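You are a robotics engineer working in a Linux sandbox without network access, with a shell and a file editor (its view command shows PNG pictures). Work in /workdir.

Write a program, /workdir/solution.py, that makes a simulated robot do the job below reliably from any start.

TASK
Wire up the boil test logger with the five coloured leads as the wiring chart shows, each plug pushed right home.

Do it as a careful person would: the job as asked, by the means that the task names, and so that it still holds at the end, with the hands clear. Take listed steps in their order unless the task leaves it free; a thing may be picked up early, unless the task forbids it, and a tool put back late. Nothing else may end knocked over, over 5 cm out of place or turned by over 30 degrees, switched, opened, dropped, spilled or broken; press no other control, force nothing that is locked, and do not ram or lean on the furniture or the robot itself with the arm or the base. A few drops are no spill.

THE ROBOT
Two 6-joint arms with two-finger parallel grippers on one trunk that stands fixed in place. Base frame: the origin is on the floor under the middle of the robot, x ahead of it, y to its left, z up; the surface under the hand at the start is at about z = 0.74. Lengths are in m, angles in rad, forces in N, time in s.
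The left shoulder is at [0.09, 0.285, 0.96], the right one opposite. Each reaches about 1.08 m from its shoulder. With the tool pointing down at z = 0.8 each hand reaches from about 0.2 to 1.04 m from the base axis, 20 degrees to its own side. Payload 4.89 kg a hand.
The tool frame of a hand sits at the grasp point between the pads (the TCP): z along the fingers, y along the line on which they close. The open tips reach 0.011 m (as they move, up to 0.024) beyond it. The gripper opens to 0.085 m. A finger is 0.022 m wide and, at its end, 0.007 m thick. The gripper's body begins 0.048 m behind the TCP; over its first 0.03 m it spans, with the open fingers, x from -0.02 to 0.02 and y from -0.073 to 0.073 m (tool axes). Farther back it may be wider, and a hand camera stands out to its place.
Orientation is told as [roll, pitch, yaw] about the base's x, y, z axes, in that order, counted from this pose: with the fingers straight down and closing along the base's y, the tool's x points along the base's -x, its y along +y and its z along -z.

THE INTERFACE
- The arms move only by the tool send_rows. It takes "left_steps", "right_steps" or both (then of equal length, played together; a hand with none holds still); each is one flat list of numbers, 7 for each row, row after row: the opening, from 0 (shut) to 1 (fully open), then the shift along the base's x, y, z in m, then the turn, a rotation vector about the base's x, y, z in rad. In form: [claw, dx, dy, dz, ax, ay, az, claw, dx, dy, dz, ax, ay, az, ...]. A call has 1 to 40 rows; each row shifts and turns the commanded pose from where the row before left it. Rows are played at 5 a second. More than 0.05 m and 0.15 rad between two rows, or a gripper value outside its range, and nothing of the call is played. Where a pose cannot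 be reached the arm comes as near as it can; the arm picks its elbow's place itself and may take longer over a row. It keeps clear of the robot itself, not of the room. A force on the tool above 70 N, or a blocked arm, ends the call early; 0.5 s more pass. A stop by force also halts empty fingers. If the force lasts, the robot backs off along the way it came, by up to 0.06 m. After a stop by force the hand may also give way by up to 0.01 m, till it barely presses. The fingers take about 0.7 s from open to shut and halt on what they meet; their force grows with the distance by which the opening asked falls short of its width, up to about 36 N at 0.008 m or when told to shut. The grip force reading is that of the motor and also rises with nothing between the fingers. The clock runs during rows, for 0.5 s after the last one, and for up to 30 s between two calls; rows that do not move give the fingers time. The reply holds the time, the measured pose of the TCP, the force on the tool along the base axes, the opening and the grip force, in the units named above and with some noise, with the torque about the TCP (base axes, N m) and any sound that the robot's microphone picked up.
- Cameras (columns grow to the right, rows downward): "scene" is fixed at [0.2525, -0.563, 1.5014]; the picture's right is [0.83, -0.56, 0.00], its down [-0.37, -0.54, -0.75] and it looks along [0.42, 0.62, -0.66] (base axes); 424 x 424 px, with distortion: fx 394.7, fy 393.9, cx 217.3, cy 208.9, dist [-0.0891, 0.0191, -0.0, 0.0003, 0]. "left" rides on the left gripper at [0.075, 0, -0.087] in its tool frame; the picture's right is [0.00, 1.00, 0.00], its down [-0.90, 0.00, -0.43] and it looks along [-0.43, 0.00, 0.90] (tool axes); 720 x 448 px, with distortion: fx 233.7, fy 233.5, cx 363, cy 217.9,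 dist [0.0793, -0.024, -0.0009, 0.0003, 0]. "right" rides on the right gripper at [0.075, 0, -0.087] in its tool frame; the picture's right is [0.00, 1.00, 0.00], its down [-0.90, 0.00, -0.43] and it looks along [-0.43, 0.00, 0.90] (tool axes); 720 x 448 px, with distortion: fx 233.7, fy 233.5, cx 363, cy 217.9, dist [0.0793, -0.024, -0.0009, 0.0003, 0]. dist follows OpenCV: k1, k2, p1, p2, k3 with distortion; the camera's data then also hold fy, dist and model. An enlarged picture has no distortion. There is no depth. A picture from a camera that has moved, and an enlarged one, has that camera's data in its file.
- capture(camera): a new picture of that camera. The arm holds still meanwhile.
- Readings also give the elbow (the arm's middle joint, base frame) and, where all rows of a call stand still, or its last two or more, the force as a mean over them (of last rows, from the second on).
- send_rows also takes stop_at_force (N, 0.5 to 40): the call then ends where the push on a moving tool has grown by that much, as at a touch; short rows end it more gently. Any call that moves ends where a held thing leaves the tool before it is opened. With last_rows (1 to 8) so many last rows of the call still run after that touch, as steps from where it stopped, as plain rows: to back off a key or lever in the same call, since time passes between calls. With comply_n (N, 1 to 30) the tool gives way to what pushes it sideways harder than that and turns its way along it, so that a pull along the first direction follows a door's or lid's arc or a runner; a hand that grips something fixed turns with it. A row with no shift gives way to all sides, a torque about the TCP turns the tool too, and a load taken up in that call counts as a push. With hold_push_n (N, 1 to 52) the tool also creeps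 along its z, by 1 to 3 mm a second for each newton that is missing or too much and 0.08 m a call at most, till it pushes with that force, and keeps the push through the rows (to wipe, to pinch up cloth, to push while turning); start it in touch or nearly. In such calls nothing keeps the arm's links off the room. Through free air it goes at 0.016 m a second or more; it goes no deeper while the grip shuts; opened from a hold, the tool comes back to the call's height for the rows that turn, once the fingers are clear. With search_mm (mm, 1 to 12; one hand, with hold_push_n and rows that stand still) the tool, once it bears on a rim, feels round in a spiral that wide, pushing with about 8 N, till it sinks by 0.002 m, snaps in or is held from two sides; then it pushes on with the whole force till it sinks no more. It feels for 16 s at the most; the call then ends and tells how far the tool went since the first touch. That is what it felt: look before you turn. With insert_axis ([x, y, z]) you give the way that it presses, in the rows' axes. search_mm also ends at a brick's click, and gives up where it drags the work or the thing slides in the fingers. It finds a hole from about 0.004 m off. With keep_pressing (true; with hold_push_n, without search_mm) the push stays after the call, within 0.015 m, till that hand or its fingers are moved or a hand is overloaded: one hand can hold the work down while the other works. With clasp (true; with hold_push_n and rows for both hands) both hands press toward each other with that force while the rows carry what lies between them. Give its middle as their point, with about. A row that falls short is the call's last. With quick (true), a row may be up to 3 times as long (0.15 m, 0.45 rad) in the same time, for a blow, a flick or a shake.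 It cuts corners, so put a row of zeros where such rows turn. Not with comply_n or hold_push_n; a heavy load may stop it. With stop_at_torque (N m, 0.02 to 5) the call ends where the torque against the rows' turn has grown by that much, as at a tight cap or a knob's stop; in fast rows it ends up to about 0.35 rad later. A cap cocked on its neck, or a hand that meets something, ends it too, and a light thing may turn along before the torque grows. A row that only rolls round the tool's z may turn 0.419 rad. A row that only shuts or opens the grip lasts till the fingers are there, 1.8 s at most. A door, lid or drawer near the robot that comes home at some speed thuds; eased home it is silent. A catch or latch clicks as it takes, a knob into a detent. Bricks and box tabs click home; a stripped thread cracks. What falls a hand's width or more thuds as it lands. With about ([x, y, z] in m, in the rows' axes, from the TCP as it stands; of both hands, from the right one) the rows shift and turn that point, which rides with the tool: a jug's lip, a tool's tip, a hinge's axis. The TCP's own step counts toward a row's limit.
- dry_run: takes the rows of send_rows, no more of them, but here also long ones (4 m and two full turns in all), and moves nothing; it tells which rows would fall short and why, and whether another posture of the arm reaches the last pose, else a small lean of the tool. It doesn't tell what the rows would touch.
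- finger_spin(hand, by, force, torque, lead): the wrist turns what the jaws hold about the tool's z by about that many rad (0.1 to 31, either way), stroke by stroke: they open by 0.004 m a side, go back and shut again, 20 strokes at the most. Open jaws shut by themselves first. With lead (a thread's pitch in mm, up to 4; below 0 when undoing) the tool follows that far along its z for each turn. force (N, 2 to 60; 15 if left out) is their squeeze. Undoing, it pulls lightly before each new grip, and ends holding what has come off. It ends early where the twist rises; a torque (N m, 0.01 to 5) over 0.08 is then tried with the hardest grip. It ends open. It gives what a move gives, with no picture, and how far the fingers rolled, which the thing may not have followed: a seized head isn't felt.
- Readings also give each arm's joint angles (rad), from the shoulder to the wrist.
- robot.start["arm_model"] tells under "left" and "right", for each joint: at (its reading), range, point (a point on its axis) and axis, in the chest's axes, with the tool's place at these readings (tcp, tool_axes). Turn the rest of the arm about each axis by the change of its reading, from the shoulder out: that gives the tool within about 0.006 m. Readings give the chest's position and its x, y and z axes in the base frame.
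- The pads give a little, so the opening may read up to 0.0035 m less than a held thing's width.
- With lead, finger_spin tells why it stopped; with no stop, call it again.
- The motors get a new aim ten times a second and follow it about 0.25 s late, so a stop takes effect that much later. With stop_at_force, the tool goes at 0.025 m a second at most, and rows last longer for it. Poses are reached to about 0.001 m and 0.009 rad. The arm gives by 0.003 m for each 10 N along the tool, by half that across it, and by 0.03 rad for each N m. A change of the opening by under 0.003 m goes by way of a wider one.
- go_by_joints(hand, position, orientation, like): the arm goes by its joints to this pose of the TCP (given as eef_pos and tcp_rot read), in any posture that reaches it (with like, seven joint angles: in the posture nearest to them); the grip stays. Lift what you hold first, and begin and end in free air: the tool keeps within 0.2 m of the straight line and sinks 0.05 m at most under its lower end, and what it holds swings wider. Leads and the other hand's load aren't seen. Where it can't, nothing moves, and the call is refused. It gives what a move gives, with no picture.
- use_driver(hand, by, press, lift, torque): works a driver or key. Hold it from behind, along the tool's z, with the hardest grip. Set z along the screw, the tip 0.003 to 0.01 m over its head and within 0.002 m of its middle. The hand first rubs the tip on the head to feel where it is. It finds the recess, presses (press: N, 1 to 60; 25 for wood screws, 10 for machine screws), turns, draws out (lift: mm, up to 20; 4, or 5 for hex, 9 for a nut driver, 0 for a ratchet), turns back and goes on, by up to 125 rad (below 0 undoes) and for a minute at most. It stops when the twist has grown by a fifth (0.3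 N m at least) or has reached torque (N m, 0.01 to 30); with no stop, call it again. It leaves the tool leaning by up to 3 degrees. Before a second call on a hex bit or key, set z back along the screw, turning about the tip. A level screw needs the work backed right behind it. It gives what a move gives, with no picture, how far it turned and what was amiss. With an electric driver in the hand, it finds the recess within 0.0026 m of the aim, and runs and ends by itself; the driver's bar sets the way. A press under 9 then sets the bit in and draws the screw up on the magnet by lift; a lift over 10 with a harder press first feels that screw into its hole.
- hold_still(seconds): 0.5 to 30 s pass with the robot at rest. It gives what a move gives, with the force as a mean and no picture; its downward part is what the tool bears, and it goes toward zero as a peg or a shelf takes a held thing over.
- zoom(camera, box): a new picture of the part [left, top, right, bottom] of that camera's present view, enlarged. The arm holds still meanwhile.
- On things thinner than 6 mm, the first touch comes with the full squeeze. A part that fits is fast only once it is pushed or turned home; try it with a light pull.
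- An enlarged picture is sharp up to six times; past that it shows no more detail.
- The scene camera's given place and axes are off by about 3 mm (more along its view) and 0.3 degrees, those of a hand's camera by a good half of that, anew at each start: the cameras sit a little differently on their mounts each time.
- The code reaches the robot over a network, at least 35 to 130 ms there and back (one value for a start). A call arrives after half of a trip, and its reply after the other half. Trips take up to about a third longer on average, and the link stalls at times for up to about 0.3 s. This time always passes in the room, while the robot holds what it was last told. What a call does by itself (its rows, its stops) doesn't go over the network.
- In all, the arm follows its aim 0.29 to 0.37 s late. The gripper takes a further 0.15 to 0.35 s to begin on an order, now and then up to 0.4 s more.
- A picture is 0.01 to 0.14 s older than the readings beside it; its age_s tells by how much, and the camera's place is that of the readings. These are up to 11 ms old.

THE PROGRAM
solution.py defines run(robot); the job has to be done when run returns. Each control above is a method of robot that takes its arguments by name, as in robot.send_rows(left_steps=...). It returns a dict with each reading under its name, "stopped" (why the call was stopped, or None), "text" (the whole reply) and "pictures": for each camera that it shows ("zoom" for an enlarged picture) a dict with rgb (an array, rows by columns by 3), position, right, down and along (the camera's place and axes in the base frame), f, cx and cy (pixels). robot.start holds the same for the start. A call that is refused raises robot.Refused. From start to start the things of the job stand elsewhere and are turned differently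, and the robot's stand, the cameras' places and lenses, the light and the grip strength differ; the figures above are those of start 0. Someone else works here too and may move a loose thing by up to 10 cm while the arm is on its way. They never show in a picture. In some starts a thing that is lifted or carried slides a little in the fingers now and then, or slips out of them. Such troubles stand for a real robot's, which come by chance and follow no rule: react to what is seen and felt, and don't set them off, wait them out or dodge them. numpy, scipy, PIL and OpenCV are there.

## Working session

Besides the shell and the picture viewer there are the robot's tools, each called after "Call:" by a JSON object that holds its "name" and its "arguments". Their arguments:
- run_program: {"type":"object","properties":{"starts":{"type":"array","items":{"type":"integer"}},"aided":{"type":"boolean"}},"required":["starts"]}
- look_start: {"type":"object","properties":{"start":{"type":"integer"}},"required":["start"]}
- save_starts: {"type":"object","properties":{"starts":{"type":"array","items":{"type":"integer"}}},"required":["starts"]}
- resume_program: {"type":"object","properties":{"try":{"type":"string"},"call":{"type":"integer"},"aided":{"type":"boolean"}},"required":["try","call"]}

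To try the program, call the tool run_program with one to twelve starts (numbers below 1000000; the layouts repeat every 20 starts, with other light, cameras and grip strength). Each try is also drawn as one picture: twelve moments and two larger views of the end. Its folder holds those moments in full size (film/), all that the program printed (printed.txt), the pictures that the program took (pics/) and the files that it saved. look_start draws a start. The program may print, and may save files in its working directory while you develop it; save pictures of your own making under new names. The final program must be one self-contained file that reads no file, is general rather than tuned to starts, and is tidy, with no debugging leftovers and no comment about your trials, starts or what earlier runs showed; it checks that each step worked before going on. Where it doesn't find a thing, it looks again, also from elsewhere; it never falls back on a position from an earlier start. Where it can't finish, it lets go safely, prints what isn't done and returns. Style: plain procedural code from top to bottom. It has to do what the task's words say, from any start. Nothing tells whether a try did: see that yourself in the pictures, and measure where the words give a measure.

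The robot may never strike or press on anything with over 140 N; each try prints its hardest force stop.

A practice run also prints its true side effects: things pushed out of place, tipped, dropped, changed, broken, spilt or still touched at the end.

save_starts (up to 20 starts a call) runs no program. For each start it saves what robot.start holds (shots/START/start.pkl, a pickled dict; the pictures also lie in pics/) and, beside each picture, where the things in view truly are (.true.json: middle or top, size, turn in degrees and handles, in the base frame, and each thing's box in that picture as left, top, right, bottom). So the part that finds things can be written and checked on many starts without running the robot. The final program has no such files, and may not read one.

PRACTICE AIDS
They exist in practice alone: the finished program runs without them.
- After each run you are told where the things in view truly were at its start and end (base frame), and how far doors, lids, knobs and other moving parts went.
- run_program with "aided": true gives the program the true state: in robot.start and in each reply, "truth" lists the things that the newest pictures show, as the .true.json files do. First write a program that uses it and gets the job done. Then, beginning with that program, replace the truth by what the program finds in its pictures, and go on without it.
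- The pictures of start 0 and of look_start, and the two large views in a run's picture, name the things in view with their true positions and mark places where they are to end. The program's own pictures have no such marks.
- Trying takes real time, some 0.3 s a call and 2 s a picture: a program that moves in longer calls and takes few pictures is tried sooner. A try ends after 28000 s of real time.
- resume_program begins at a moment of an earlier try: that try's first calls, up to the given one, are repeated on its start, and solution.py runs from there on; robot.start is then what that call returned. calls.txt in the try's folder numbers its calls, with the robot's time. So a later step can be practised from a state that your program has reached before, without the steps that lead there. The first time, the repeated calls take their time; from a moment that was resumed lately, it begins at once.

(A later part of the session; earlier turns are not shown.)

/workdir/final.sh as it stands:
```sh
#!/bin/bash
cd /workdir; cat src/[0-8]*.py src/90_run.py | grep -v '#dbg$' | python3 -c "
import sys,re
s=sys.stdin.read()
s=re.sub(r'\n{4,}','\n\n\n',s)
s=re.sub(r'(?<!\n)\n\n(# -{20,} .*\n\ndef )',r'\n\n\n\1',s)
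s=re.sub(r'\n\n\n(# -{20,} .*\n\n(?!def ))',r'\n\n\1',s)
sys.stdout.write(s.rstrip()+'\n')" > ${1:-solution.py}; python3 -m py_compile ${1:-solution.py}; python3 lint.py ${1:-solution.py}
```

```bash
cd /workdir && sed -n 460,920p /tmp/final.py
```

```text
    seen = in_picture(pic, pixels) & ~behind_open_fingers(pic, points) & (x < -0.002)
    shade = sample(shades(pic), pixels) - pic["bench"]
    bench = (seen & (np.hypot(shade[..., 0], shade[..., 1]) < 0.06)).astype(np.float32)
    reach = 0.012 / abs(x[1, 0] - x[0, 0])
    weight = cv2.GaussianBlur(bench, (0, 0), reach) + 0.01
    shade[..., 2] -= cv2.GaussianBlur(shade[..., 2] * bench, (0, 0), reach) / weight
    return {name: values * seen for name, values in colour_maps(shade).items()}


def plug_stencils(colour, yaw, pitch):
    """Weights, each summing to 1, of a lying plug's body, of the bench round it, of its boot and of its cable."""
    length, width, _ = PLUGS[colour]["size"]
    x, y = grid(*[np.arange(-26, 27) * pitch] * 2)
    along, across = x * np.cos(yaw) + y * np.sin(yaw), np.abs(y * np.cos(yaw) - x * np.sin(yaw))
    outside = np.maximum(np.abs(along) - length / 2, across - width / 2)
    behind = -along - length / 2
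    parts = [outside < -0.0005, (outside > 0.003) & (outside < 0.007) & ((behind < 0) | (across > 0.005)),
             (behind > 0.002) & (behind < BOOT_LENGTH - 0.0005) & (across < 0.0025),
             (behind > BOOT_LENGTH + 0.001) & (behind < BOOT_LENGTH + 0.008) & (across < 0.002)]
    return [(part / part.sum()).astype(np.float32) for part in parts]


def spot_plugs(state, pic, colours):
    """The plugs of these colours that lie on the bench in a picture, each with a score of about 1 at best."""
    pitch = 0.00125
    x, y = grid(np.arange(-0.6, 0.03, pitch), np.arange(-0.7, 0.7, pitch))
    inside = in_picture(pic, project(pic, on_panel(state, np.stack([x, y, 0 * x - SOCKET_HEIGHT], -1))))
    part = np.ix_(inside.any(1), inside.any(0))
    x, y = x[part], y[part]
    maps = top_view(state, pic, x, y, 0.006)
    yaws = np.linspace(-np.pi, np.pi, 48, endpoint=False)
    found = []
    for colour in colours:
        own = maps[colour]
        others = 0.6 * np.max([maps[name] for name in WIRING if name != colour], axis=0) * (1 - own)
        scores = []
        for yaw in yaws:
            body, round_it, boot, cable = plug_stencils(colour, yaw, pitch)
            layers = [(own, 0.65 * body - 0.6 * round_it + 0.12 * cable), (others, 0.4 * body + 0.15 * boot),
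                      (maps["boot"], 0.25 * boot)]
            scores.append(sum(cv2.filter2D(layer, -1, weights, borderType=cv2.BORDER_CONSTANT)
                              for layer, weights in layers))
        # Plugs in their sockets seem to lie at the foot of the panel.
        best, which = np.max(scores, axis=0) * (x < -0.011), np.argmax(scores, axis=0)
        while best.max() > 0.56:
            cell = np.unravel_index(best.argmax(), best.shape)
            at = on_panel(state, [x[cell], y[cell], PLUGS[colour]["size"][2] / 2 - SOCKET_HEIGHT])
            axes = turn(yaw=yaws[which[cell]] + state["yaw"])
            found.append(dict(colour=colour, at=at, axes=axes, score=float(best[cell])))
            best[np.hypot(x - x[cell], y - y[cell]) < 0.02] = 0
    return found


def trace_cable(pic, plug):
    """Follows a plug's cable in a picture from above. Gives places 2 mm apart from the pins on, and
    whether another lead lies over each."""
    maps = colour_maps(shades(pic) - pic["bench"])
    own, foreign = maps[plug["colour"]], np.max([maps[name] for name in WIRING if name != plug["colour"]], axis=0)
    covered = (foreign > 0.6) if plug["colour"] == "grey" else (own < 0.5)
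    scale = pic["f"] / np.linalg.norm(plug["at"] - pic["position"])
    track = cv2.GaussianBlur(np.maximum(own, 0.5 * foreign), (0, 0), 0.001 * scale)
    kind, yaw = PLUGS[plug["colour"]], heading(plug) + np.pi
    along = np.arange(-kind["size"][0] / 2 - kind["pin"], kind["size"][0] / 2 + BOOT_LENGTH + 0.002, 0.002)
    places = list(plug["at"] + np.outer(along, turn(yaw=yaw)[:, 0]))
    kinks, bends = (a.reshape(-1, 1) for a in grid(np.linspace(-0.45, 0.45, 19), np.linspace(-0.06, 0.06, 13)))
    for _ in range(65):
        yaws = yaw + kinks + bends * np.arange(12)
        arcs = places[-1] + 0.002 * np.cumsum(np.stack([np.cos(yaws), np.sin(yaws), 0 * yaws], -1), axis=1)
        pixels = project(pic, arcs)
        scores = (sample(track, pixels) * in_picture(pic, pixels)).mean(1) - 0.3 * abs(kinks[:, 0]) - abs(bends[:, 0])
        best = scores.argmax()
        if scores[best] < 0.25 or not in_picture(pic, pixels[best, 5]):
            break
        places, yaw = places + list(arcs[best, :2]), yaws[best, 1]
    places = np.array(places)
    beyond_boot = np.arange(len(places)) > len(along)
    return places, (sample(covered.astype(np.float32), project(pic, places)) > 0.5) & beyond_boot


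def body_gap(colour, at, axes, pic, pixels):
    """How far the rays of these pixels pass outside a plug's body; below 0 where they go through it."""
    edges = [[1, 0, 0], [0, 1, 0], [0, 0, 1], [1, 1, 0], [1, -1, 0], [1, 0, 1], [1, 0, -1], [0, 1, 1], [0, 1, -1]]
    normals = np.cross((rays(pic, pixels) @ axes)[..., None, :], edges)
    normals /= np.linalg.norm(normals, axis=-1, keepdims=True) + 1e-9
    core = np.array(PLUGS[colour]["size"]) / 2 - ROUNDING
    return (np.abs(normals @ ((pic["position"] - at) @ axes)) - np.abs(normals) @ core).max(-1) - ROUNDING


def colour_picture(pic, colour):
    """About 1 where a close picture shows the colour, and less elsewhere."""
    shade = shades(pic, 1.5) - pic["bench"]
    if colour != "grey":
        return colour_maps(shade)[colour]
    pale = np.hypot(shade[..., 0], shade[..., 1]) < 0.3
    return (np.clip(shade[..., 1] / 0.07, -0.5, 2.2) * pale).astype(np.float32)


def outline_edges(colour, at, axes, pic, likeness, reach):
    """The pixels where the colour ends, within reach of the expected outline; and how many places were searched."""
    size = np.array(PLUGS[colour]["size"])
    scale = pic["f"] / np.linalg.norm(at - pic["position"])
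    corners = np.array(list(itertools.product((-0.5, 0.5), repeat=3))) * (size - ROUNDING / 2)
    hull = cv2.convexHull(project(pic, at + corners @ axes.T).astype(np.float32))[:, 0]
    places, normals = [], []
    for start, end in zip(hull, np.roll(hull, -1, 0)):
        length = np.linalg.norm(end - start)
        for share in np.arange(0.001 * scale, length - 0.001 * scale, 0.0007 * scale) / max(length, 1):
            places.append(start + share * (end - start))
            normals.append(np.array([end[1] - start[1], start[0] - end[0]]) / length)
    places, normals = np.reshape(places, (-1, 2)), np.reshape(normals, (-1, 2))
    boot = project(pic, at - np.outer(size[0] / 2 + np.linspace(0, 0.012, 7), axes[:, 0]))
    clear = np.linalg.norm(places[:, None] - boot, axis=-1).min(1) > (BOOT_RADIUS + 0.0007) * scale
    keep = clear & in_picture(pic, places, 3)
    if not keep.any():
        return np.zeros((0, 2)), 1
    offsets = np.arange(-reach - 0.0005, reach + 0.0005, 0.00005) * scale
    lines = places[keep, None] + offsets[:, None] * normals[keep, None]
    fall = -20 * ndimage.gaussian_filter1d(sample(likeness, lines), 5, axis=1, order=1, mode="nearest")
    steepest = fall[:, 10:-10].argmax(1) + 10
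    return lines[np.arange(len(lines)), steepest][fall[:, 10:-10].max(1) > 0.35], int(clear.sum())


def fit_plug(plug, pics, spread):
    """Fits a plug's pose to its outline in the pictures, from a guess that is good to spread (shifts and turns
    in the plug's frame). Its agreement is the share of the outline that is found where that pose puts it."""
    colour, at, axes = plug["colour"], plug["at"], plug["axes"]
    likenesses = [colour_picture(pic, colour) for pic in pics]

    def pose(values):
        change = values * spread
        return at + axes @ change[:3], axes @ Rotation.from_rotvec(change[3:]).as_matrix()

    def gaps(values):
        return np.concatenate([body_gap(colour, *pose(values), pic, pixels) for pic, (pixels, _) in zip(pics, edges)])

    def residuals(values):
        misses = gaps(values) / tolerance
        return np.r_[np.sign(misses) * np.sqrt(np.log1p(misses ** 2)) * tolerance / 0.0004, values]

    best = None
    for reaches in ((0.0015, 0.001, 0.0008), (0.004, 0.003, 0.002, 0.001, 0.0008),
                    (0.009, 0.006, 0.003, 0.0015, 0.0008)):
        values = np.zeros(6)
        for reach in reaches:
            tolerance = reach / 5
            edges = [outline_edges(colour, *pose(values), pic, likeness, reach)
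                     for pic, likeness in zip(pics, likenesses)]
            values = least_squares(residuals, values, max_nfev=15).x
        agreement = (np.abs(gaps(values)) < 0.0005).sum() / sum(count for _, count in edges)
        if best is None or agreement > best["agreement"] + 0.05:
            best = dict(colour=colour, at=pose(values)[0], axes=pose(values)[1], agreement=agreement)
        if best["agreement"] > 0.85:
            break
    return best


def on_its_back(plug, pic):
    """Whether a thermocouple plug, which fits only one way up, shows its plain underside instead of its two screws."""
    along, across = grid(np.linspace(-0.007, 0.007, 15), np.linspace(-0.008, 0.008, 17))
    top = plug["at"] + np.stack([along, across, 0 * along + THERMO["size"][2] / 2], -1) @ plug["axes"].T
    tint = (sample(shades(pic, 1.5), project(pic, top)) - pic["bench"])[..., :2] @ TINTS[plug["colour"]]
    return PLUGS[plug["colour"]] is THERMO and tint.min() > 0.7 * np.median(tint) > 0


# ---------------------------------------------------------------- taking hold of things

def heading(thing):
    return np.arctan2(thing["axes"][1, 0], thing["axes"][0, 0])


def rise(state, hand):
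    """Up until the fingertips are higher than the boxes, giving way to a lead that clings to the fingers."""
    aim = state["aim"][hand]
    for _ in range(5):
        if aim["at"][2] > state["bench"] + 0.14 or feel(state, hand, [*aim["at"][:2], state["bench"] + 0.16], 3):
            return
        play(state, hand, still_rows(state, hand, 4))
        pull = force(state, hand) * [1, 1, 0]
        if np.linalg.norm(pull) > 0.8:
            slack = aim["at"] + 0.025 * pull / np.linalg.norm(pull)
            way = np.linspace(aim["at"], slack, 5)[1:] + aim["axes"] @ (FINGER_REACH * UP)
            if all(has_room(state, tips, aim["axes"], aim["opening"]) for tips in way):
                feel(state, hand, slack, 5)


def work_with(state, hand):
    if state["working"] not in (None, hand):
        park(state, state["working"])
    state["working"] = hand


def look_down(state, hand, eye, pitch, target, half_width):
    """A picture of the bench round target (x, y) with the camera at eye (x, y, height), in the panel frame."""
    work_with(state, hand)
    rise(state, hand)
    axes = tool_axes(0, pitch, state["yaw"])
    move(state, hand, on_panel(state, np.array(eye) - SOCKET_HEIGHT * UP) - axes @ CAMERA_PLACE, axes, FULL_OPEN,
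         step=0.045, settle=3)
    return look_at_plugs(state, hand, on_panel(state, [*target, -SOCKET_HEIGHT]), half_width)


def hand_points(opening):
    """Points over the fingers, the gripper and its camera, in the tool frame."""
    # Each part: height above the fingertips, x from, x to, half its width.
    parts = [(0.0, -0.011, 0.011, opening / 2 + 0.007), (0.02, -0.012, 0.012, opening / 2 + 0.016),
             (0.045, -0.0135, 0.0135, opening / 2 + 0.025), (0.072, -0.02, 0.02, 0.065), (0.1, -0.02, 0.02, 0.065),
             (0.105, -0.04, 0.04, 0.03), (0.09, 0.05, 0.1, 0.025), (0.13, 0.05, 0.11, 0.025)]
    return np.array([[x, y, FINGER_REACH - height] for height, front, back, half in parts
                     for x in np.linspace(front, back, 4) for y in np.linspace(-half, half, 13)])


def has_room(state, tips, axes, opening):
    """Whether the hand, its fingertips at that place, is clear of the boxes and of the plugs in their sockets."""
    x, y, z = in_panel(state, tips + (hand_points(opening) - FINGER_REACH * UP) @ axes.T).T
    hits = (x > 0.025) & (z < 0.13)
    for low, high, top, _ in BOXES:
        hits |= (x > -0.003) & (y > low - 0.005) & (y < high + 0.005) & (z < top + 0.006)
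    for socket in state["filled"]:
        length, width, height = PLUGS[COLOUR_OF[socket]]["size"]
        in_line = abs(y - SOCKETS[socket]) < width / 2 + 0.004
        hits |= in_line & (x > -length - BOOT_LENGTH - 0.005) & (z < height / 2 + 0.004)
    return not hits.any()


def surroundings(state, pic, plug):
    """Points round a plug where a picture from above shows leads: "all", "foreign" ones, and other plugs ("solid")."""
    middle = in_panel(state, plug["at"])
    x, y = grid(*[centre + np.arange(-0.17, 0.17, 0.0008) for centre in middle[:2]])
    maps = top_view(state, pic, x, y, middle[2] + SOCKET_HEIGHT)
    points = on_panel(state, np.stack([x, y, 0 * x + middle[2]], -1))
    kind = PLUGS[plug["colour"]]
    local = (points - plug["at"]) @ plug["axes"]
    half = kind["size"][0] / 2
    ahead, behind, across = local[..., 0] - half, -local[..., 0] - half, abs(local[..., 1])
    body = body_gap(plug["colour"], plug["at"], plug["axes"], pic, project(pic, points)) < 0.0015
    # Bare pins, screws and the edge of the boot pass for grey.
    pins = (ahead > -0.002) & (ahead < kind["pin"] + 0.004) & (across < kind["pin_width"] / 2 + 0.003)
    boot = (behind > -0.002) & (behind < BOOT_LENGTH + 0.003) & (across < 0.0055)
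    maps["grey"][pins | boot | (body & (kind is THERMO))] = 0
    maps[plug["colour"]][body | ((behind > 0) & (behind < 0.016) & (across < 0.005))] = 0
    masks = {colour: ndimage.binary_opening(maps[colour] > 0.5, np.ones((2, 2))) for colour in WIRING}
    layers = dict(all=list(masks.values()),
                  foreign=[mask for colour, mask in masks.items() if colour != plug["colour"]],
                  solid=[ndimage.binary_opening(mask, np.ones((12, 12))) for mask in masks.values()])
    return {name: points[np.any(layer, axis=0)] for name, layer in layers.items()}


def count_within(points, middle, yaw, half_length, half_width):
    """How many of the points lie in a rectangle, seen from above."""
    along, across, _ = ((points - middle) @ turn(yaw=yaw)).T
    return int(((abs(along) < half_length) & (abs(across) < half_width)).sum())


def way_in(state, grasp, cables):
    """The nearest place, as a shift from the grasp, where the shut fingertips can come down between the cables."""
    shifts = np.array([[x, y, 0] for x in np.arange(-0.036, 0.037, 0.003) for y in np.arange(-0.036, 0.037, 0.003)])
    shifts = shifts[np.argsort(np.linalg.norm(shifts, axis=1))] @ turn(yaw=grasp["yaw"]).T
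    cables = cables[np.linalg.norm(cables - grasp["point"], axis=1) < 0.075]
    return next((shift for shift in shifts
                 if count_within(cables, grasp["point"] + shift, grasp["yaw"], 0.0145, 0.011) < 5
                 and has_room(state, *fingertips(grasp, grasp["parting"], shift), 0.0)), None)


def fingertips(grasp, height=None, shift=0.0):
    """The middle of the fingertips, with their lowest corner at the height, and the tool's axes."""
    height = grasp["height"] if height is None else height
    place = np.r_[grasp["point"][:2], height + 0.011 * abs(np.sin(grasp["lean"]))]
    return place + shift, tool_axes(0, -grasp["lean"], grasp["yaw"])


def plan_grasp(state, plug, shown):
    """How to take the plug by its sides so that it can be pushed home; None if there is no way as it lies."""
    _, width, height = PLUGS[plug["colour"]]["size"]
    yaw, bottom = heading(plug), plug["at"][2] - height / 2
    if abs(wrap(yaw - state["yaw"])) > 2.0:
        return None
    crowded = count_within(shown["all"], plug["at"], yaw, 0.019, width / 2 + 0.016) > 8
    opening = width + (0.01 if crowded else 0.008)
    for back, lean in itertools.product((0.002, 0.005), (0.15, 0.25) if crowded else (0.25, 0.4)):
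        grasp = dict(point=plug["at"] - back * turn(yaw=yaw)[:, 0], yaw=yaw, lean=lean, opening=opening, entry=None,
                     height=bottom + (0.004 if crowded else 0.0012), parting=bottom + height + 0.0008)
        if count_within(shown["solid"], grasp["point"], yaw, 0.013, opening / 2 + 0.011) > 5:
            continue
        if crowded:
            grasp["entry"] = way_in(state, grasp, shown["all"])
        if has_room(state, *fingertips(grasp), opening) and (not crowded or grasp["entry"] is not None):
            return grasp
    return None


def hover(state, hand, grasp):
    """From above the boxes to 45 mm over the place where the fingertips are to come down."""
    parting = grasp["entry"] is not None
    tips, axes = fingertips(grasp, shift=grasp["entry"] if parting else 0.0)
    at = tips - axes @ (FINGER_REACH * UP) + 0.045 * UP
    high = [at[0], at[1], max(at[2], state["bench"] + 0.16)]
    move(state, hand, high, axes, 0.0 if parting else grasp["opening"], settle=3)
    return np.linalg.norm((measured(state, hand)[0] - at)[:2]) < 0.04 and move(state, hand, at, axes, step=0.025)


def feel_with_tips(state, hand, tips, axes, limit):
    return feel(state, hand, tips - axes @ (FINGER_REACH * UP), limit, axes)


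def lower(state, hand, tips, axes):
    """Takes the fingertips gently down to a place. False if something is in the way."""
    def error():
        at, now_axes = measured(state, hand)
        return tips - (at + now_axes @ (FINGER_REACH * UP))

    if not feel(state, hand, state["aim"][hand]["at"] + error() + 0.004 * UP, 5, axes) and error()[2] < -0.005:
        return False
    feel(state, hand, state["aim"][hand]["at"] + error() + 0.001 * UP, 5, step=0.002)
    left = trim(state, hand, FINGER_REACH * UP, tips, within=0.0006, tries=2)
    return left < 0.002 and force(state, hand)[2] < 12


def part_cables(state, hand, grasp):
    """From the hover: comes down between the cables with shut fingers, pushes them off the grasp and opens."""
    entry = grasp["entry"]
    tips, axes = fingertips(grasp, grasp["parting"], entry)
    if not lower(state, hand, tips, axes):
        return False
    if entry.any():
        at, beyond = state["aim"][hand]["at"] - entry, -0.004 * entry / np.linalg.norm(entry)
        beyond *= has_room(state, tips - entry + beyond, axes, 0.0)
        if not (feel(state, hand, at + beyond, 4) and feel(state, hand, at, 4)):
            return False
    set_fingers(state, hand, grasp["opening"])
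    return True


def stand_over(state, hand, grasp, height):
    """Takes the fingertips, at a height above the bench's things, over the grasp. False if there is no room."""
    tips, axes = fingertips(grasp, height)
    if not (has_room(state, *fingertips(grasp, shift=0.003 * UP), grasp["opening"] - 0.004)
            and feel_with_tips(state, hand, tips, axes, 4)):
        return False
    return trim(state, hand, FINGER_REACH * UP, tips, within=0.001, tries=1) < 0.003


def let_go(state, hand, opening):
    set_fingers(state, hand, opening)
    rise(state, hand)


def in_world(state, hand, held):
    at, axes = measured(state, hand)
    return dict(held, at=at + axes @ held["at"], axes=axes @ held["axes"])


def in_tool(state, hand, plug):
    at, axes = measured(state, hand)
    return dict(plug, at=(plug["at"] - at) @ axes, axes=axes.T @ plug["axes"])


def look_at_held(state, hand, plug):
    return look_at_plugs(state, hand, plug["at"] + 0.008 * plug["axes"][:, 0], 0.05)


def cable_span(plug, pic, rear, front, colours):
    """The share of the plug's width over which a cable shows on top, between two distances from its middle."""
    _, width, height = PLUGS[plug["colour"]]["size"]
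    along, across = grid(np.linspace(rear, front, 20), np.linspace(-width / 2, width / 2, 20))
    points = plug["at"] + np.stack([along, across, 0 * along + height / 2], -1) @ plug["axes"].T
    maps = colour_maps(sample(shades(pic, 2.0), project(pic, points)) - pic["bench"])
    return max(((maps[colour] > 0.9).sum(0) > 2).mean() for colour in colours if colour != "grey")


def centre_on_plug(state, hand, plug, grasp):
    """Brings the open fingers just over the plug, following it if it shifts. Gives the plug and the grasp, or None."""
    if not hover(state, hand, grasp):
        return None
    for attempt in range(4):
        seen = fit_plug(plug, [look_at_plugs(state, hand, plug["at"], 0.05)], LYING)
        shift, swing = np.abs((seen["at"] - plug["at"]) @ plug["axes"]), wrap(heading(seen) - heading(plug))
        if seen["agreement"] < 0.35 or shift.max() > 0.012 or abs(swing) > 0.4:
            return None
        grasp = dict(grasp, point=seen["at"] + turn(yaw=swing) @ (grasp["point"] - plug["at"]), yaw=heading(seen))
        plug = seen
        if grasp["entry"] is None:
            return (plug, grasp) if stand_over(state, hand, grasp, grasp["height"] + 0.022) else None
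        if attempt and max(shift[0], shift[1] + 0.011 * abs(swing)) < 0.0045:
            return plug, grasp
        if not (stand_over(state, hand, grasp, grasp["parting"]) if attempt else part_cables(state, hand, grasp)):
            return None
    return None


def grip_plug(state, hand, plug, grasp):
    """From just over it, takes a plug by its sides. Gives its pose in the tool frame; None if that failed."""
    colour = plug["colour"]
    if not lower(state, hand, *fingertips(grasp)):
        return None
    width = set_fingers(state, hand, 0.0)
    if -0.0013 < width - PLUGS[colour]["size"][1] < 0.00065:
        sides = measured(state, hand)[1][:, 1]
        ahead = np.cross(sides, UP) / np.linalg.norm(np.cross(sides, UP))
        plug = dict(plug, axes=np.stack([ahead, sides, np.cross(ahead, sides)], -1))
        pic = look_at_held(state, hand, plug)
        level = fit_plug(plug, [pic], LEVEL_IN_FINGERS)
        outline = fit_plug(level, [pic], IN_FINGERS)
        tilted, raised = abs(outline["axes"][2, 0]) > 0.08, outline["at"][2] - level["at"][2] > 0.003
        propped = outline["agreement"] > 0.85 and (tilted or raised)
        pinched_lead = cable_span(level, pic, -0.004, 0.006, set(WIRING) - {colour}) > 0.12
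        if outline["agreement"] > 0.5 and not pinched_lead and not on_its_back(level, pic):
            return dict(in_tool(state, hand, outline if propped else level), outline=in_tool(state, hand, outline))
    set_fingers(state, hand, grasp["opening"])
    return None


def away_from_cables(grasp):
    """A sideways shift toward where the fingers came in between the cables."""
    across = turn(yaw=grasp["yaw"])[:, 1]
    return across * (0.0 if grasp["entry"] is None else np.clip(3 * grasp["entry"] @ across, -0.02, 0.02))


# ---------------------------------------------------------------- freeing a plug that can't be gripped as it lies

def plan_drag(state, plug, pic, from_afar):
    """Where to pinch a plug's own cable, at its boot or (from_afar) behind the leads that lie over it, and the
    path that draws it back, away from a neighbour, and turns it toward the panel."""
    shown = surroundings(state, pic, plug)
    places, covered = trace_cable(pic, plug)
    behind_boot = plug["at"] - (PLUGS[plug["colour"]]["size"][0] / 2 + 0.014) * plug["axes"][:, 0]
    boot = np.argmin(np.linalg.norm(places - behind_boot, axis=1))
    uncovered = np.flatnonzero(covered[:boot + 25]).max(initial=boot - 9) + 9
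    left = turn(yaw=heading(plug))[:, 1]
    neighbours = [count_within(shown["solid"], plug["at"] + 0.02 * side * left, heading(plug), 0.015, 0.015)
                  for side in (1, -1)]
    asides = [0.035 * np.sign(neighbours[1] - neighbours[0]) * left] if max(neighbours) > 5 and not from_afar else []

    def awkwardness(index):
        crowded = (np.linalg.norm((shown["foreign"] - places[index])[:, :2], axis=1) < 0.013).sum() > 4
        return from_afar and crowded, from_afar and index < uncovered, covered[index - 6:index + 7].any()

    for index, lean in itertools.product(sorted(range(boot, len(places) - 4, 3), key=awkwardness), (0.0, 0.15)):
        tangent = places[index - 4] - places[index + 4]
        yaw = np.arctan2(tangent[1], tangent[0])
        swing = np.clip(wrap(state["yaw"] - yaw), -1.6, 1.6) * (index < boot + 15)
        grasp = dict(point=places[index], yaw=state["yaw"] + wrap(2 * (yaw + swing / 2 - state["yaw"])) / 2 - swing / 2,
                     lean=lean, opening=0.014, parting=state["bench"] + 0.014,
                     height=state["bench"] + (0.003 if index <= boot + 3 and not lean else 0.001))
        grasp["entry"] = way_in(state, grasp, shown["foreign"])
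        if grasp["entry"] is None or count_within(shown["solid"], places[index], yaw, 0.012, 0.017) > 5:
            continue
        back = -0.055 * turn(yaw=yaw + swing / 2 if abs(swing) < 1.6 else state["yaw"])[:, 0]
        for aside in asides + [away_from_cables(grasp)]:
            grasp["path"] = [(share * (back + aside) + lift * UP, share * swing)
                             for share, lift in ((0.0, 0.004), (0.5, 0.005), (1.0, 0.005), (1.0, 0.002))]
            if all(has_room(state, *fingertips(dict(grasp, yaw=grasp["yaw"] + turned), shift=moved - 0.005 * UP), 0.016)
                   for moved, turned in grasp["path"]):
                return grasp
    return None


def cable_offset(state, hand, colour, grasp):
    """How far to the side of the grasp a cable of this colour runs in under the fingertips; 0 if none shows."""
    pic = look_at_plugs(state, hand, grasp["point"], 0.05)
    along, across = grid(np.linspace(-0.014, -0.005, 10), np.linspace(-0.014, 0.014, 57))
    middle = np.r_[grasp["point"][:2], state["bench"] + 0.004]
```

```bash
cd /workdir && sed -n 920,1380p /tmp/final.py
```

```text
    middle = np.r_[grasp["point"][:2], state["bench"] + 0.004]
    points = middle + np.stack([along, across, 0 * along], -1) @ turn(yaw=grasp["yaw"]).T
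    found = colour_maps(sample(shades(pic, 2.0), project(pic, points)) - pic["bench"])[colour] > 0.5
    return np.median(across[found]) if found.sum() > 15 else 0.0


def drag_by_cable(state, hand, plug, from_afar):
    """Pinches a plug's cable and draws the plug out to where there is room to grip it. False if there is no way to."""
    x, y, _ = in_panel(state, plug["at"] - 0.06 * plug["axes"][:, 0])
    grasp = plan_drag(state, plug, look_down(state, hand, (min(x, -0.1), y, 0.25), 0.1, (x, y), 0.18), from_afar)
    if grasp is None:
        return False
    if hover(state, hand, grasp) and part_cables(state, hand, grasp):
        offset = cable_offset(state, hand, plug["colour"], grasp)
        grasp["point"] = grasp["point"] + offset * turn(yaw=grasp["yaw"])[:, 1]
        if stand_over(state, hand, grasp, grasp["parting"]) and lower(state, hand, *fingertips(grasp)):
            set_fingers(state, hand, 0.0)
            for moved, turned in grasp["path"]:
                tips, axes = fingertips(dict(grasp, yaw=grasp["yaw"] + turned), shift=moved)
                if not feel_with_tips(state, hand, tips, axes, 3.5):
                    break
            # Going back over the plug slackens any lead that the fingers have drawn along.
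            set_fingers(state, hand, grasp["opening"])
            feel(state, hand, state["aim"][hand]["at"] + 0.015 * UP, 3.5)
            feel_with_tips(state, hand, *fingertips(grasp, state["bench"] + 0.03), 3.5)
    let_go(state, hand, grasp["opening"])
    return True


def on_its_edge(plug, pic):
    """The pose of a plug that was taken to lie flat, if the picture shows it standing on its edge; else None."""
    _, width, height = PLUGS[plug["colour"]]["size"]
    guess = dict(plug, at=plug["at"] + (width - height) / 2 * UP, axes=plug["axes"] @ turn(roll=np.pi / 2))
    standing = fit_plug(guess, [pic], ON_EDGE)
    return standing if width > height and standing["agreement"] > max(0.6, plug["agreement"] + 0.2) else None


def roll_over(state, hand, plug, shown, sense):
    """Pinches a plug's boot and rolls the plug by a quarter turn about its axis. False if there is no room to."""
    frame = turn(yaw=heading(plug))
    boot = plug["at"] - (PLUGS[plug["colour"]]["size"][0] / 2 + 0.0135) * frame[:, 0]

    def pose(roll, height):
        axes = frame @ tool_axes(roll=sense * roll)
        return np.r_[boot[:2], state["bench"] + height] + 0.0025 * axes[:, 2], axes

    pinch, rolled = pose(-0.25, boot[2] - state["bench"]), pose(1.1, 0.022)
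    if (abs(wrap(heading(plug) - state["yaw"])) > 1.0
            or count_within(shown["foreign"], boot, heading(plug), 0.014, 0.016) > 4
            or not (has_room(state, *pinch, 0.014) and has_room(state, *rolled, 0.014))):
        return False
    at = pinch[0] - pinch[1] @ (FINGER_REACH * UP)
    move(state, hand, at + 0.13 * UP, pinch[1], 0.013, settle=3)
    if move(state, hand, at + 0.04 * UP, step=0.025) and lower(state, hand, *pinch):
        width = set_fingers(state, hand, 0.0)
        if width > BOOT_RADIUS:
            for roll, height, limit in ((-0.25, 0.022, 5), (0.2, 0.022, 10), (0.65, 0.022, 10), (1.1, 0.022, 10),
                                        (1.1, 0.013, 3)):
                if not feel_with_tips(state, hand, *pose(roll, height), limit):
                    break
        set_fingers(state, hand, 0.013)
        feel(state, hand, state["aim"][hand]["at"] - 0.025 * state["aim"][hand]["axes"][:, 2], 3)
    let_go(state, hand, 0.013)
    return True


# ---------------------------------------------------------------- plugging in

def holds(state, hand, held):
    return abs(state["reading"][hand + "_gripper_width"] - PLUGS[held["colour"]]["size"][1]) < 0.003


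def pin_tip(held):
    kind = PLUGS[held["colour"]]
    return held["at"] + (kind["size"][0] / 2 + kind["pin"]) * held["axes"][:, 0]


def draw_out(state, hand, held, aside):
    """Backs the gripped plug out just above the bench, so that its pins are under no cable or plug when it rises."""
    plug, aim = in_world(state, hand, held), state["aim"][hand]
    shift = aside - 0.03 * plug["axes"][:, 0]
    shift -= max(0.0, in_panel(state, pin_tip(plug) + shift)[0] + 0.06) * turn(yaw=state["yaw"])[:, 0]
    shift *= has_room(state, aim["at"] + shift + aim["axes"] @ (FINGER_REACH * UP), aim["axes"], 0.03)
    rows = rows_to(state, hand, aim["at"] + 0.005 * UP, step=0.005)
    play(state, hand, rows + rows_to(state, hand, aim["at"] + shift + 0.002 * UP, step=0.01), stop_at_force=4)


def carry(state, hand, held, goal, limit):
    """Takes the held plug over the others and down until its tip is at the goal, level and facing the panel."""
    tip, axes = pin_tip(held), turn(yaw=state["yaw"]) @ held["axes"].T
    aim = state["aim"][hand]
    start, end = in_panel(state, aim["at"] + aim["axes"] @ tip), in_panel(state, goal)
    # Each leg: the tip's place in the panel frame, the tool's axes.
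    legs = [([start[0], start[1], 0.03], aim["axes"]), ([min(end[0], -0.045), end[1], 0.03], axes),
            ([min(end[0], -0.015), end[1], 0.03], axes), ([min(end[0], -0.015), end[1], end[2]], axes), (end, axes)]
    for part in (legs[:1], legs[1:]):
        if not holds(state, hand, held):
            return False
        rows = [row for place, leg_axes in part
                for row in rows_to(state, hand, on_panel(state, place) - leg_axes @ tip, leg_axes, step=0.012)]
        if not play(state, hand, rows, stop_at_force=limit):
            return False
    return holds(state, hand, held)


def lay_down(state, hand, held, place):
    """Puts the held plug back on the bench near a place, well in front of the panel, and lets go."""
    if holds(state, hand, held):
        x, y, _ = in_panel(state, place)
        carry(state, hand, held, on_panel(state, [min(x + 0.02, -0.08), y, 0.02 - SOCKET_HEIGHT]), 2 * SNAG)
        above_bench = measured(state, hand)[0][2] - FINGER_REACH - state["bench"]
        feel(state, hand, state["aim"][hand]["at"] - above_bench * UP, 3, step=0.003)
    let_go(state, hand, PLUGS[held["colour"]]["size"][1] + 0.01)


def check_grip(state, hand, held, pic):
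    """The held plug's pose, corrected if the picture shows that it has slid; None if it can't be made out."""
    before = in_world(state, hand, held["outline"])
    now = fit_plug(before, [pic], IN_FINGERS)
    change = now["axes"] @ before["axes"].T
    pixels = np.linalg.norm(project(pic, now["at"]) - project(pic, before["at"]))
    slide = pixels * np.linalg.norm(now["at"] - pic["position"]) / pic["f"]
    tilt = Rotation.from_matrix(change).magnitude()
    if now["agreement"] < 0.5 or slide > 0.007 or tilt > 0.25:
        return None
    if slide < 0.0007 and tilt < 0.04:
        return held
    plug = in_world(state, hand, held)
    plug.update(at=now["at"] + change @ (plug["at"] - before["at"]), axes=change @ plug["axes"])
    return dict(in_tool(state, hand, plug), outline=in_tool(state, hand, now))


def plug_at_socket(state, socket, hole, pic):
    """The plug in a socket, with the gap between the middle of its front and the panel; None if it isn't seen there."""
    colour, axes = COLOUR_OF[socket], turn(yaw=state["yaw"])
    half = PLUGS[colour]["size"][0] / 2
    seen = fit_plug(dict(colour=colour, at=hole - half * axes[:, 0], axes=axes), [pic], IN_SOCKET)
    seen["gap"] = (hole - seen["at"] - half * seen["axes"][:, 0]) @ axes[:, 0]
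    return seen if seen["agreement"] > 0.45 else None


def line_up(state, hand, held, socket):
    """Sets the pins straight in front of the holes. Gives the held plug and the socket as the camera sees them."""
    kind = PLUGS[held["colour"]]
    inward, sideways, _ = turn(yaw=state["yaw"]).T
    hole = on_panel(state, [0, SOCKETS[socket], 0])
    for _ in range(3):
        axes = turn(yaw=state["yaw"]) @ held["axes"].T
        move(state, hand, hole - STAND_OFF * inward - axes @ pin_tip(held), axes, step=0.005)
        trim(state, hand, pin_tip(held), hole - STAND_OFF * inward, within=0.001, tries=1)
        plug = in_world(state, hand, held)
        pic = look_at_held(state, hand, plug)
        checked = check_grip(state, hand, held, pic) if holds(state, hand, held) else None
        if checked is None:
            break
        if checked is held:
            if cable_span(plug, pic, kind["size"][0] / 2 + 0.001, kind["size"][0] / 2 + 0.01, WIRING) > 0.85:
                break
            holes = find_holes(state, pic, socket, kind["pin_width"] / 2 + 0.004, 0.006)
            seen = np.mean(holes, axis=0) if holes else hole
            goal = hole + ((seen - hole) @ sideways) * sideways - 0.003 * inward
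            feel(state, hand, state["aim"][hand]["at"] + goal - pin_tip(plug), 5, step=0.003)
            trim(state, hand, pin_tip(held), goal)
            return held, seen
        held = checked
    return None, None


def push_in(state, hand, held, socket, hole):
    """Feels the pins into the holes and pushes the plug home. True if it is seen flush with the panel."""
    inward = turn(yaw=state["yaw"])[:, 0]
    pin = PLUGS[held["colour"]]["pin"]

    def depth():
        return in_panel(state, pin_tip(in_world(state, hand, held)))[0]

    feel(state, hand, state["aim"][hand]["at"] + (0.006 - depth()) * inward, 12, step=0.0015)
    if depth() < 0.002:
        play(state, hand, still_rows(state, hand, 5), hold_push_n=14, search_mm=4, insert_axis=inward.tolist())
        if depth() < 0.002:
            return False
    for push in (20, 28):
        feel(state, hand, state["aim"][hand]["at"] + (pin + 0.009 - depth()) * inward, push, step=0.0015)
        # The arm has given under the push; it must not spring forward when the fingers open.
        given = (state["aim"][hand]["at"] - measured(state, hand)[0]) @ inward
        if given > 0.0005:
            eased = state["aim"][hand]["at"] - given * inward
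            play(state, hand, rows_to(state, hand, eased) + still_rows(state, hand, 2))
        seen = plug_at_socket(state, socket, hole, look_at_held(state, hand, in_world(state, hand, held)))
        if seen is not None and seen["gap"] < HOME_GAP:
            return True
    return False


def plug_in(state, hand, held, socket, aside):
    """Carries the gripped plug to its socket and pushes it "home"; if it "snagged" or "missed", lays it down again."""
    inward = turn(yaw=state["yaw"])[:, 0]
    taken_from = in_world(state, hand, held)["at"] + aside
    draw_out(state, hand, held, aside)
    arrived = carry(state, hand, held, on_panel(state, [-STAND_OFF, SOCKETS[socket], 0]), SNAG)
    outcome = "snagged" if holds(state, hand, held) and not arrived else "missed"
    if arrived:
        lined_up, hole = line_up(state, hand, held, socket)
        if lined_up is not None:
            held = lined_up
            if push_in(state, hand, held, socket, hole):
                state["filled"].add(socket)
                let_go(state, hand, PLUGS[held["colour"]]["size"][1] + 0.012)
                return "home"
        if holds(state, hand, held):
            feel(state, hand, state["aim"][hand]["at"] - 0.03 * inward, 30, step=0.003)
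    lay_down(state, hand, held, taken_from)
    return outcome


# ---------------------------------------------------------------- the order of the work

def open_sockets(state, colour):
    return [socket for socket in WIRING[colour] if socket not in state["filled"]]


def survey_bench(state, hand):
    """Finds the loose plugs that this hand deals with, looking farther afield while any is missing."""
    colours = [colour for colour in WIRING if HAND_OF[colour] == hand and open_sockets(state, colour)]
    stations = [(-0.21, 0.26), (-0.21, 0.07), (-0.21, 0.42), (-0.21, -0.1),
                (-0.38, 0.3), (-0.38, 0.05), (-0.16, 0.34), (-0.16, 0.16)]
    pics, spotted = [], []
    state["loose"].update({colour: [] for colour in WIRING if HAND_OF[colour] == hand})
    for x, y in stations if colours else []:
        pics.append(look_down(state, hand, (x, y * SIDE[hand], 0.3), -0.08, (x + 0.05, y * SIDE[hand]), 0.23))
        spotted += spot_plugs(state, pics[-1], colours)
        for colour in colours:
            plugs = []
            for plug in sorted(spotted, key=lambda plug: -plug["score"]):
                distinct = all(np.linalg.norm(plug["at"] - other["at"]) > 0.016 for other in plugs)
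                if plug["colour"] == colour and distinct:
                    plugs.append(plug)
            state["loose"][colour] = plugs[:len(open_sockets(state, colour))]
        sure = [sum(plug["score"] > 0.7 for plug in state["loose"][colour]) == len(open_sockets(state, colour))
                for colour in colours]
        if len(pics) > 1 and all(sure):
            break
    for plug in (plug for colour in colours for plug in state["loose"][colour]):
        plug["cable"], plug["covered"] = max((trace_cable(pic, plug) for pic in pics), key=lambda trace: len(trace[0]))
    state["surveyed"].add(hand)


def possible_moves(state):
    """Each loose plug with its socket: the left plug of a lead goes to its left socket."""
    moves = []
    for colour in WIRING:
        plugs = sorted(state["loose"][colour], key=lambda plug: in_panel(state, plug["at"])[1])
        sockets = sorted(open_sockets(state, colour), key=SOCKETS.get)
        if len(plugs) < len(sockets):
            places = [in_panel(state, plug["at"])[1] for plug in plugs]
            sockets.sort(key=lambda socket: sum(abs(place - SOCKETS[socket]) for place in places))
        moves += zip(plugs, sockets)
    return moves


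def crossings(plug, other):
    """Where another lead lies over a plug's cable: the distances from the pins along each of the two cables."""
    apart = np.linalg.norm((plug["cable"][:, None] - other["cable"])[..., :2], axis=-1)
    under, over = np.nonzero((apart < 0.008) & plug["covered"][:, None] & (other["colour"] != plug["colour"]))
    return 0.002 * under, 0.002 * over


def passes_over(state, plug, socket, other, margin=0.0):
    here, there = in_panel(state, plug["at"])[1], in_panel(state, other["at"])[1]
    return min(here, SOCKETS[socket] - margin) < there < max(here, SOCKETS[socket] + margin)


def twist(state, plug, socket, other):
    """How far from its pins a plug's cable runs under a lead that it has to pass over, twisting the two; else 0."""
    under, _ = crossings(plug, other)
    return under.min() if len(under) and passes_over(state, plug, socket, other, 0.03) else 0.0


def span(colour):
    first, second = WIRING[colour]
    return abs(SOCKETS[first] - SOCKETS[second])


def below_socket(state, plug, socket):
    x, y, _ = in_panel(state, plug["at"])
    return x > -0.06 and abs(y - SOCKETS[socket]) < 0.04


def harm(state, plug, socket, other, other_socket):
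    """How badly plugging this in now is likely to tow, cover or entangle another loose plug."""
    colour = plug["colour"]
    there = in_panel(state, other["at"])[:2]
    ends = [np.array([-0.06, SOCKETS[name]]) for name in [socket, *state["filled"].intersection(WIRING[colour])]]
    ends += [in_panel(state, mate["at"] - 0.05 * mate["axes"][:, 0])[:2]
             for mate in state["loose"][colour] if mate is not plug]
    # The lead will lie in a V from its two ends.
    slack = np.sqrt(max(LEAD_LENGTH ** 2 - np.sum((ends[0] - ends[-1]) ** 2), 0))
    bight = (ends[0] + ends[-1]) / 2 - [slack / 2, 0]
    lay = np.concatenate([np.linspace(end, bight, 40) for end in (ends[:1] if other["colour"] == colour else ends)])
    covering = np.exp(-(np.linalg.norm(lay - there, axis=1).min() / 0.035) ** 2)
    cost = 0.6 * covering + 0.6 * below_socket(state, other, socket)
    # A plug that is passed over now and has to pass back over this lead later winds the two round each other.
    # With the lead's other end that only matters where the lower lead has the more slack.
    if passes_over(state, plug, socket, other):
        back_over = [(end[1] - there[1]) * (SOCKETS[other_socket] - end[1]) > 0 for end in (ends[0], ends[-1])]
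        cost += 0.2 + 4 * back_over[0] + 3 * (back_over[1] and span(other["colour"]) < span(colour))
    under, over = crossings(plug, other)
    towing = np.exp(-under / 0.24 - over / 0.18).max(initial=0.0)
    return cost + 3.5 * towing + 4 * (twist(state, plug, socket, other) > NEAR_PLUG)


def next_move(state):
    """The plug to deal with next, its socket, and whether it is to go "in", "aside" or "out from under" a lead."""
    moves = possible_moves(state)
    hopeful = [(plug, socket) for plug, socket in moves if len(state["attempts"][socket]) < MOST_ATTEMPTS]

    def cost(pair):
        plug, socket = pair
        attempts = state["attempts"][socket]
        setbacks = len(attempts) - min(attempts.count("dragged") + attempts.count("rolled"), 2)
        return (sum(harm(state, plug, socket, *other) for other in moves if other[0] is not plug)
                + 2 * abs(in_panel(state, plug["at"])[1] - SOCKETS[socket]) + 0.5 * setbacks
                + 0.15 * (HAND_OF[plug["colour"]] != state["working"]))

    if not hopeful:
        return None
    plug, socket = min(hopeful, key=cost)
    for other, other_socket in hopeful:
        if other is not plug and below_socket(state, other, socket) and len(state["attempts"][other_socket]) < 3:
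            return other, other_socket, "aside"
    trapped = any(0 < twist(state, plug, socket, other) <= NEAR_PLUG for other, _ in moves)
    if trapped and len(state["attempts"][socket]) < 2:
        return plug, socket, "out from under"
    return plug, socket, "in"


def try_move(state, plug, socket, way):
    """One attempt to get a plug into its socket, or to free it for the next attempt. Gives how that ended."""
    hand, attempts = HAND_OF[plug["colour"]], state["attempts"][socket]
    x, y, _ = in_panel(state, plug["at"])
    pic = look_down(state, hand, (min(x, -0.1), y, 0.25), 0.1, (x - 0.015, y), 0.14)
    near = [other for other in spot_plugs(state, pic, [plug["colour"]])
            if np.linalg.norm(other["at"] - plug["at"]) < 0.025]
    if not near:
        return "gone"
    plug = fit_plug(near[0], [pic], LYING)
    standing = on_its_edge(plug, pic) if plug["agreement"] < 0.7 else None
    plug = standing or plug
    shown = surroundings(state, pic, plug)
    lies_on = "edge" if standing else "back" if on_its_back(plug, pic) else "belly"
    if lies_on != "belly" and attempts[-4:] != ["rolled"] * 4:
        # Only a roll that took it from its back to its edge is carried on the same way.
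        lay_on, sense = state["last_roll"].get(socket, (None, -SIDE[hand]))
        state["last_roll"][socket] = lies_on, sense if (lay_on, lies_on) == ("back", "edge") else -sense
        if roll_over(state, hand, plug, shown, state["last_roll"][socket][1]):
            return "rolled"
    grasp = plan_grasp(state, plug, shown) if lies_on == "belly" and way == "in" else None
    snagged = attempts[-1:] == ["snagged"]
    if grasp is None or snagged or attempts[-2:] == ["missed"] * 2:
        from_afar = snagged or way == "out from under" or (attempts.count("dragged") % 2 == 1 and x > -0.18)
        if drag_by_cable(state, hand, plug, from_afar):
            return "dragged"
    if grasp is None:
        return "blocked"
    centred = centre_on_plug(state, hand, plug, grasp)
    held = None if centred is None else grip_plug(state, hand, *centred)
    return "missed" if held is None else plug_in(state, hand, held, socket, away_from_cables(grasp))


def reseat(state, socket, plug):
    """Grips a plug that stands off its socket or askew, which sets it straight, and pushes it home again."""
    hand, (_, width, height) = HAND_OF[plug["colour"]], PLUGS[plug["colour"]]["size"]
    axes = turn(yaw=state["yaw"])
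    straight = dict(plug, at=on_panel(state, [in_panel(state, plug["at"])[0], SOCKETS[socket], 0]), axes=axes)
    grasp = dict(point=straight["at"] - 0.004 * axes[:, 0], yaw=state["yaw"], lean=0.25, opening=width + 0.016,
                 entry=None, height=straight["at"][2] - height / 2)
    work_with(state, hand)
    held = grip_plug(state, hand, straight, grasp) if hover(state, hand, grasp) else None
    if held is not None:
        push_in(state, hand, held, socket, on_panel(state, [0, SOCKETS[socket], 0]))
    let_go(state, hand, grasp["opening"])


def inspect(state, hand):
    """Looks at this hand's plugs in their sockets and gives those that aren't right home. An empty socket is
    counted as open again."""
    plugs = {}
    for socket in [socket for socket in SOCKETS if socket in state["filled"] and HAND_OF[COLOUR_OF[socket]] == hand]:
        for x, aside in ((-0.1, 0.0), (-0.12, 0.05), (-0.12, -0.05)):
            pic = look_down(state, hand, (x, SOCKETS[socket] + aside, 0.24), 0.0, (0.0, SOCKETS[socket]), 0.05)
            plug = plug_at_socket(state, socket, on_panel(state, [0, SOCKETS[socket], 0]), pic)
            if plug is not None:
                plugs[socket] = plug
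                break
        else:
            state["filled"].remove(socket)
    # What most of them show is the camera's own error.
    flush = min(np.percentile([plug["gap"] for plug in plugs.values()] or [0], 30), 0.0007)
    return {socket: plug for socket, plug in plugs.items()
            if plug["gap"] > flush + 0.001 or abs(wrap(heading(plug) - state["yaw"])) > MOST_SKEW}


def wire_up(state):
    """Plugs in one plug after another, each chosen from a fresh look at the bench."""
    for hand in HANDS:
        survey_bench(state, hand)
    while (step := next_move(state)) is not None:
        plug, socket, way = step
        hand = HAND_OF[plug["colour"]]
        if hand in state["surveyed"]:
            state["surveyed"].clear()
            state["attempts"][socket].append(try_move(state, plug, socket, way))
        survey_bench(state, hand)


def wire_and_check(state):
    """Wires, inspects and mends by turns. Gives the sockets whose plugs were not seen right home in the end."""
    for rounds_left in (3, 2, 1, 0):
        wire_up(state)
        amiss = {socket: plug for hand in HANDS for socket, plug in inspect(state, hand).items()}
        undone = [socket for socket in SOCKETS if socket in amiss or socket not in state["filled"]]
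        if not undone or not rounds_left:
            return undone
        for socket, plug in amiss.items():
            reseat(state, socket, plug)


def put_down_whatever_is_held(state):
    hand = state["working"]
    at, axes = measured(state, hand)
    state["aim"][hand].update(at=at, axes=axes)
    if state["aim"][hand]["opening"] == 0:
        feel(state, hand, at - (at[2] - FINGER_REACH - state["bench"]) * UP, 3, step=0.003)
        let_go(state, hand, state["reading"][hand + "_gripper_width"] + 0.012)


def run(robot):
    state = new_state(robot)
    try:
        if not survey_panel(state):
            print("Nothing is wired: the sockets were not found.")
            return
        undone = wire_and_check(state)
    except robot.Refused as refusal:
        print(f"The robot refused a step ({refusal}); the wiring is unchecked.")
        undone = [socket for socket in SOCKETS if socket not in state["filled"]]
        if state["working"] is not None:
            put_down_whatever_is_held(state)
    if state["working"] is not None:
        park(state, state["working"])
    if undone:
        print("Not done: no plug is right home in " + ", ".join(undone) + ".")
```

```bash
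cd /workdir && ./final.sh && cmp solution.py /tmp/final.py && grep -nE "open\(|pickle|json|#dbg|truth|note\(" solution.py; cp -r src src_r030; cp solution.py final_v1.py
```

```text
unused top: set()
1372 lines; over 120: []
```

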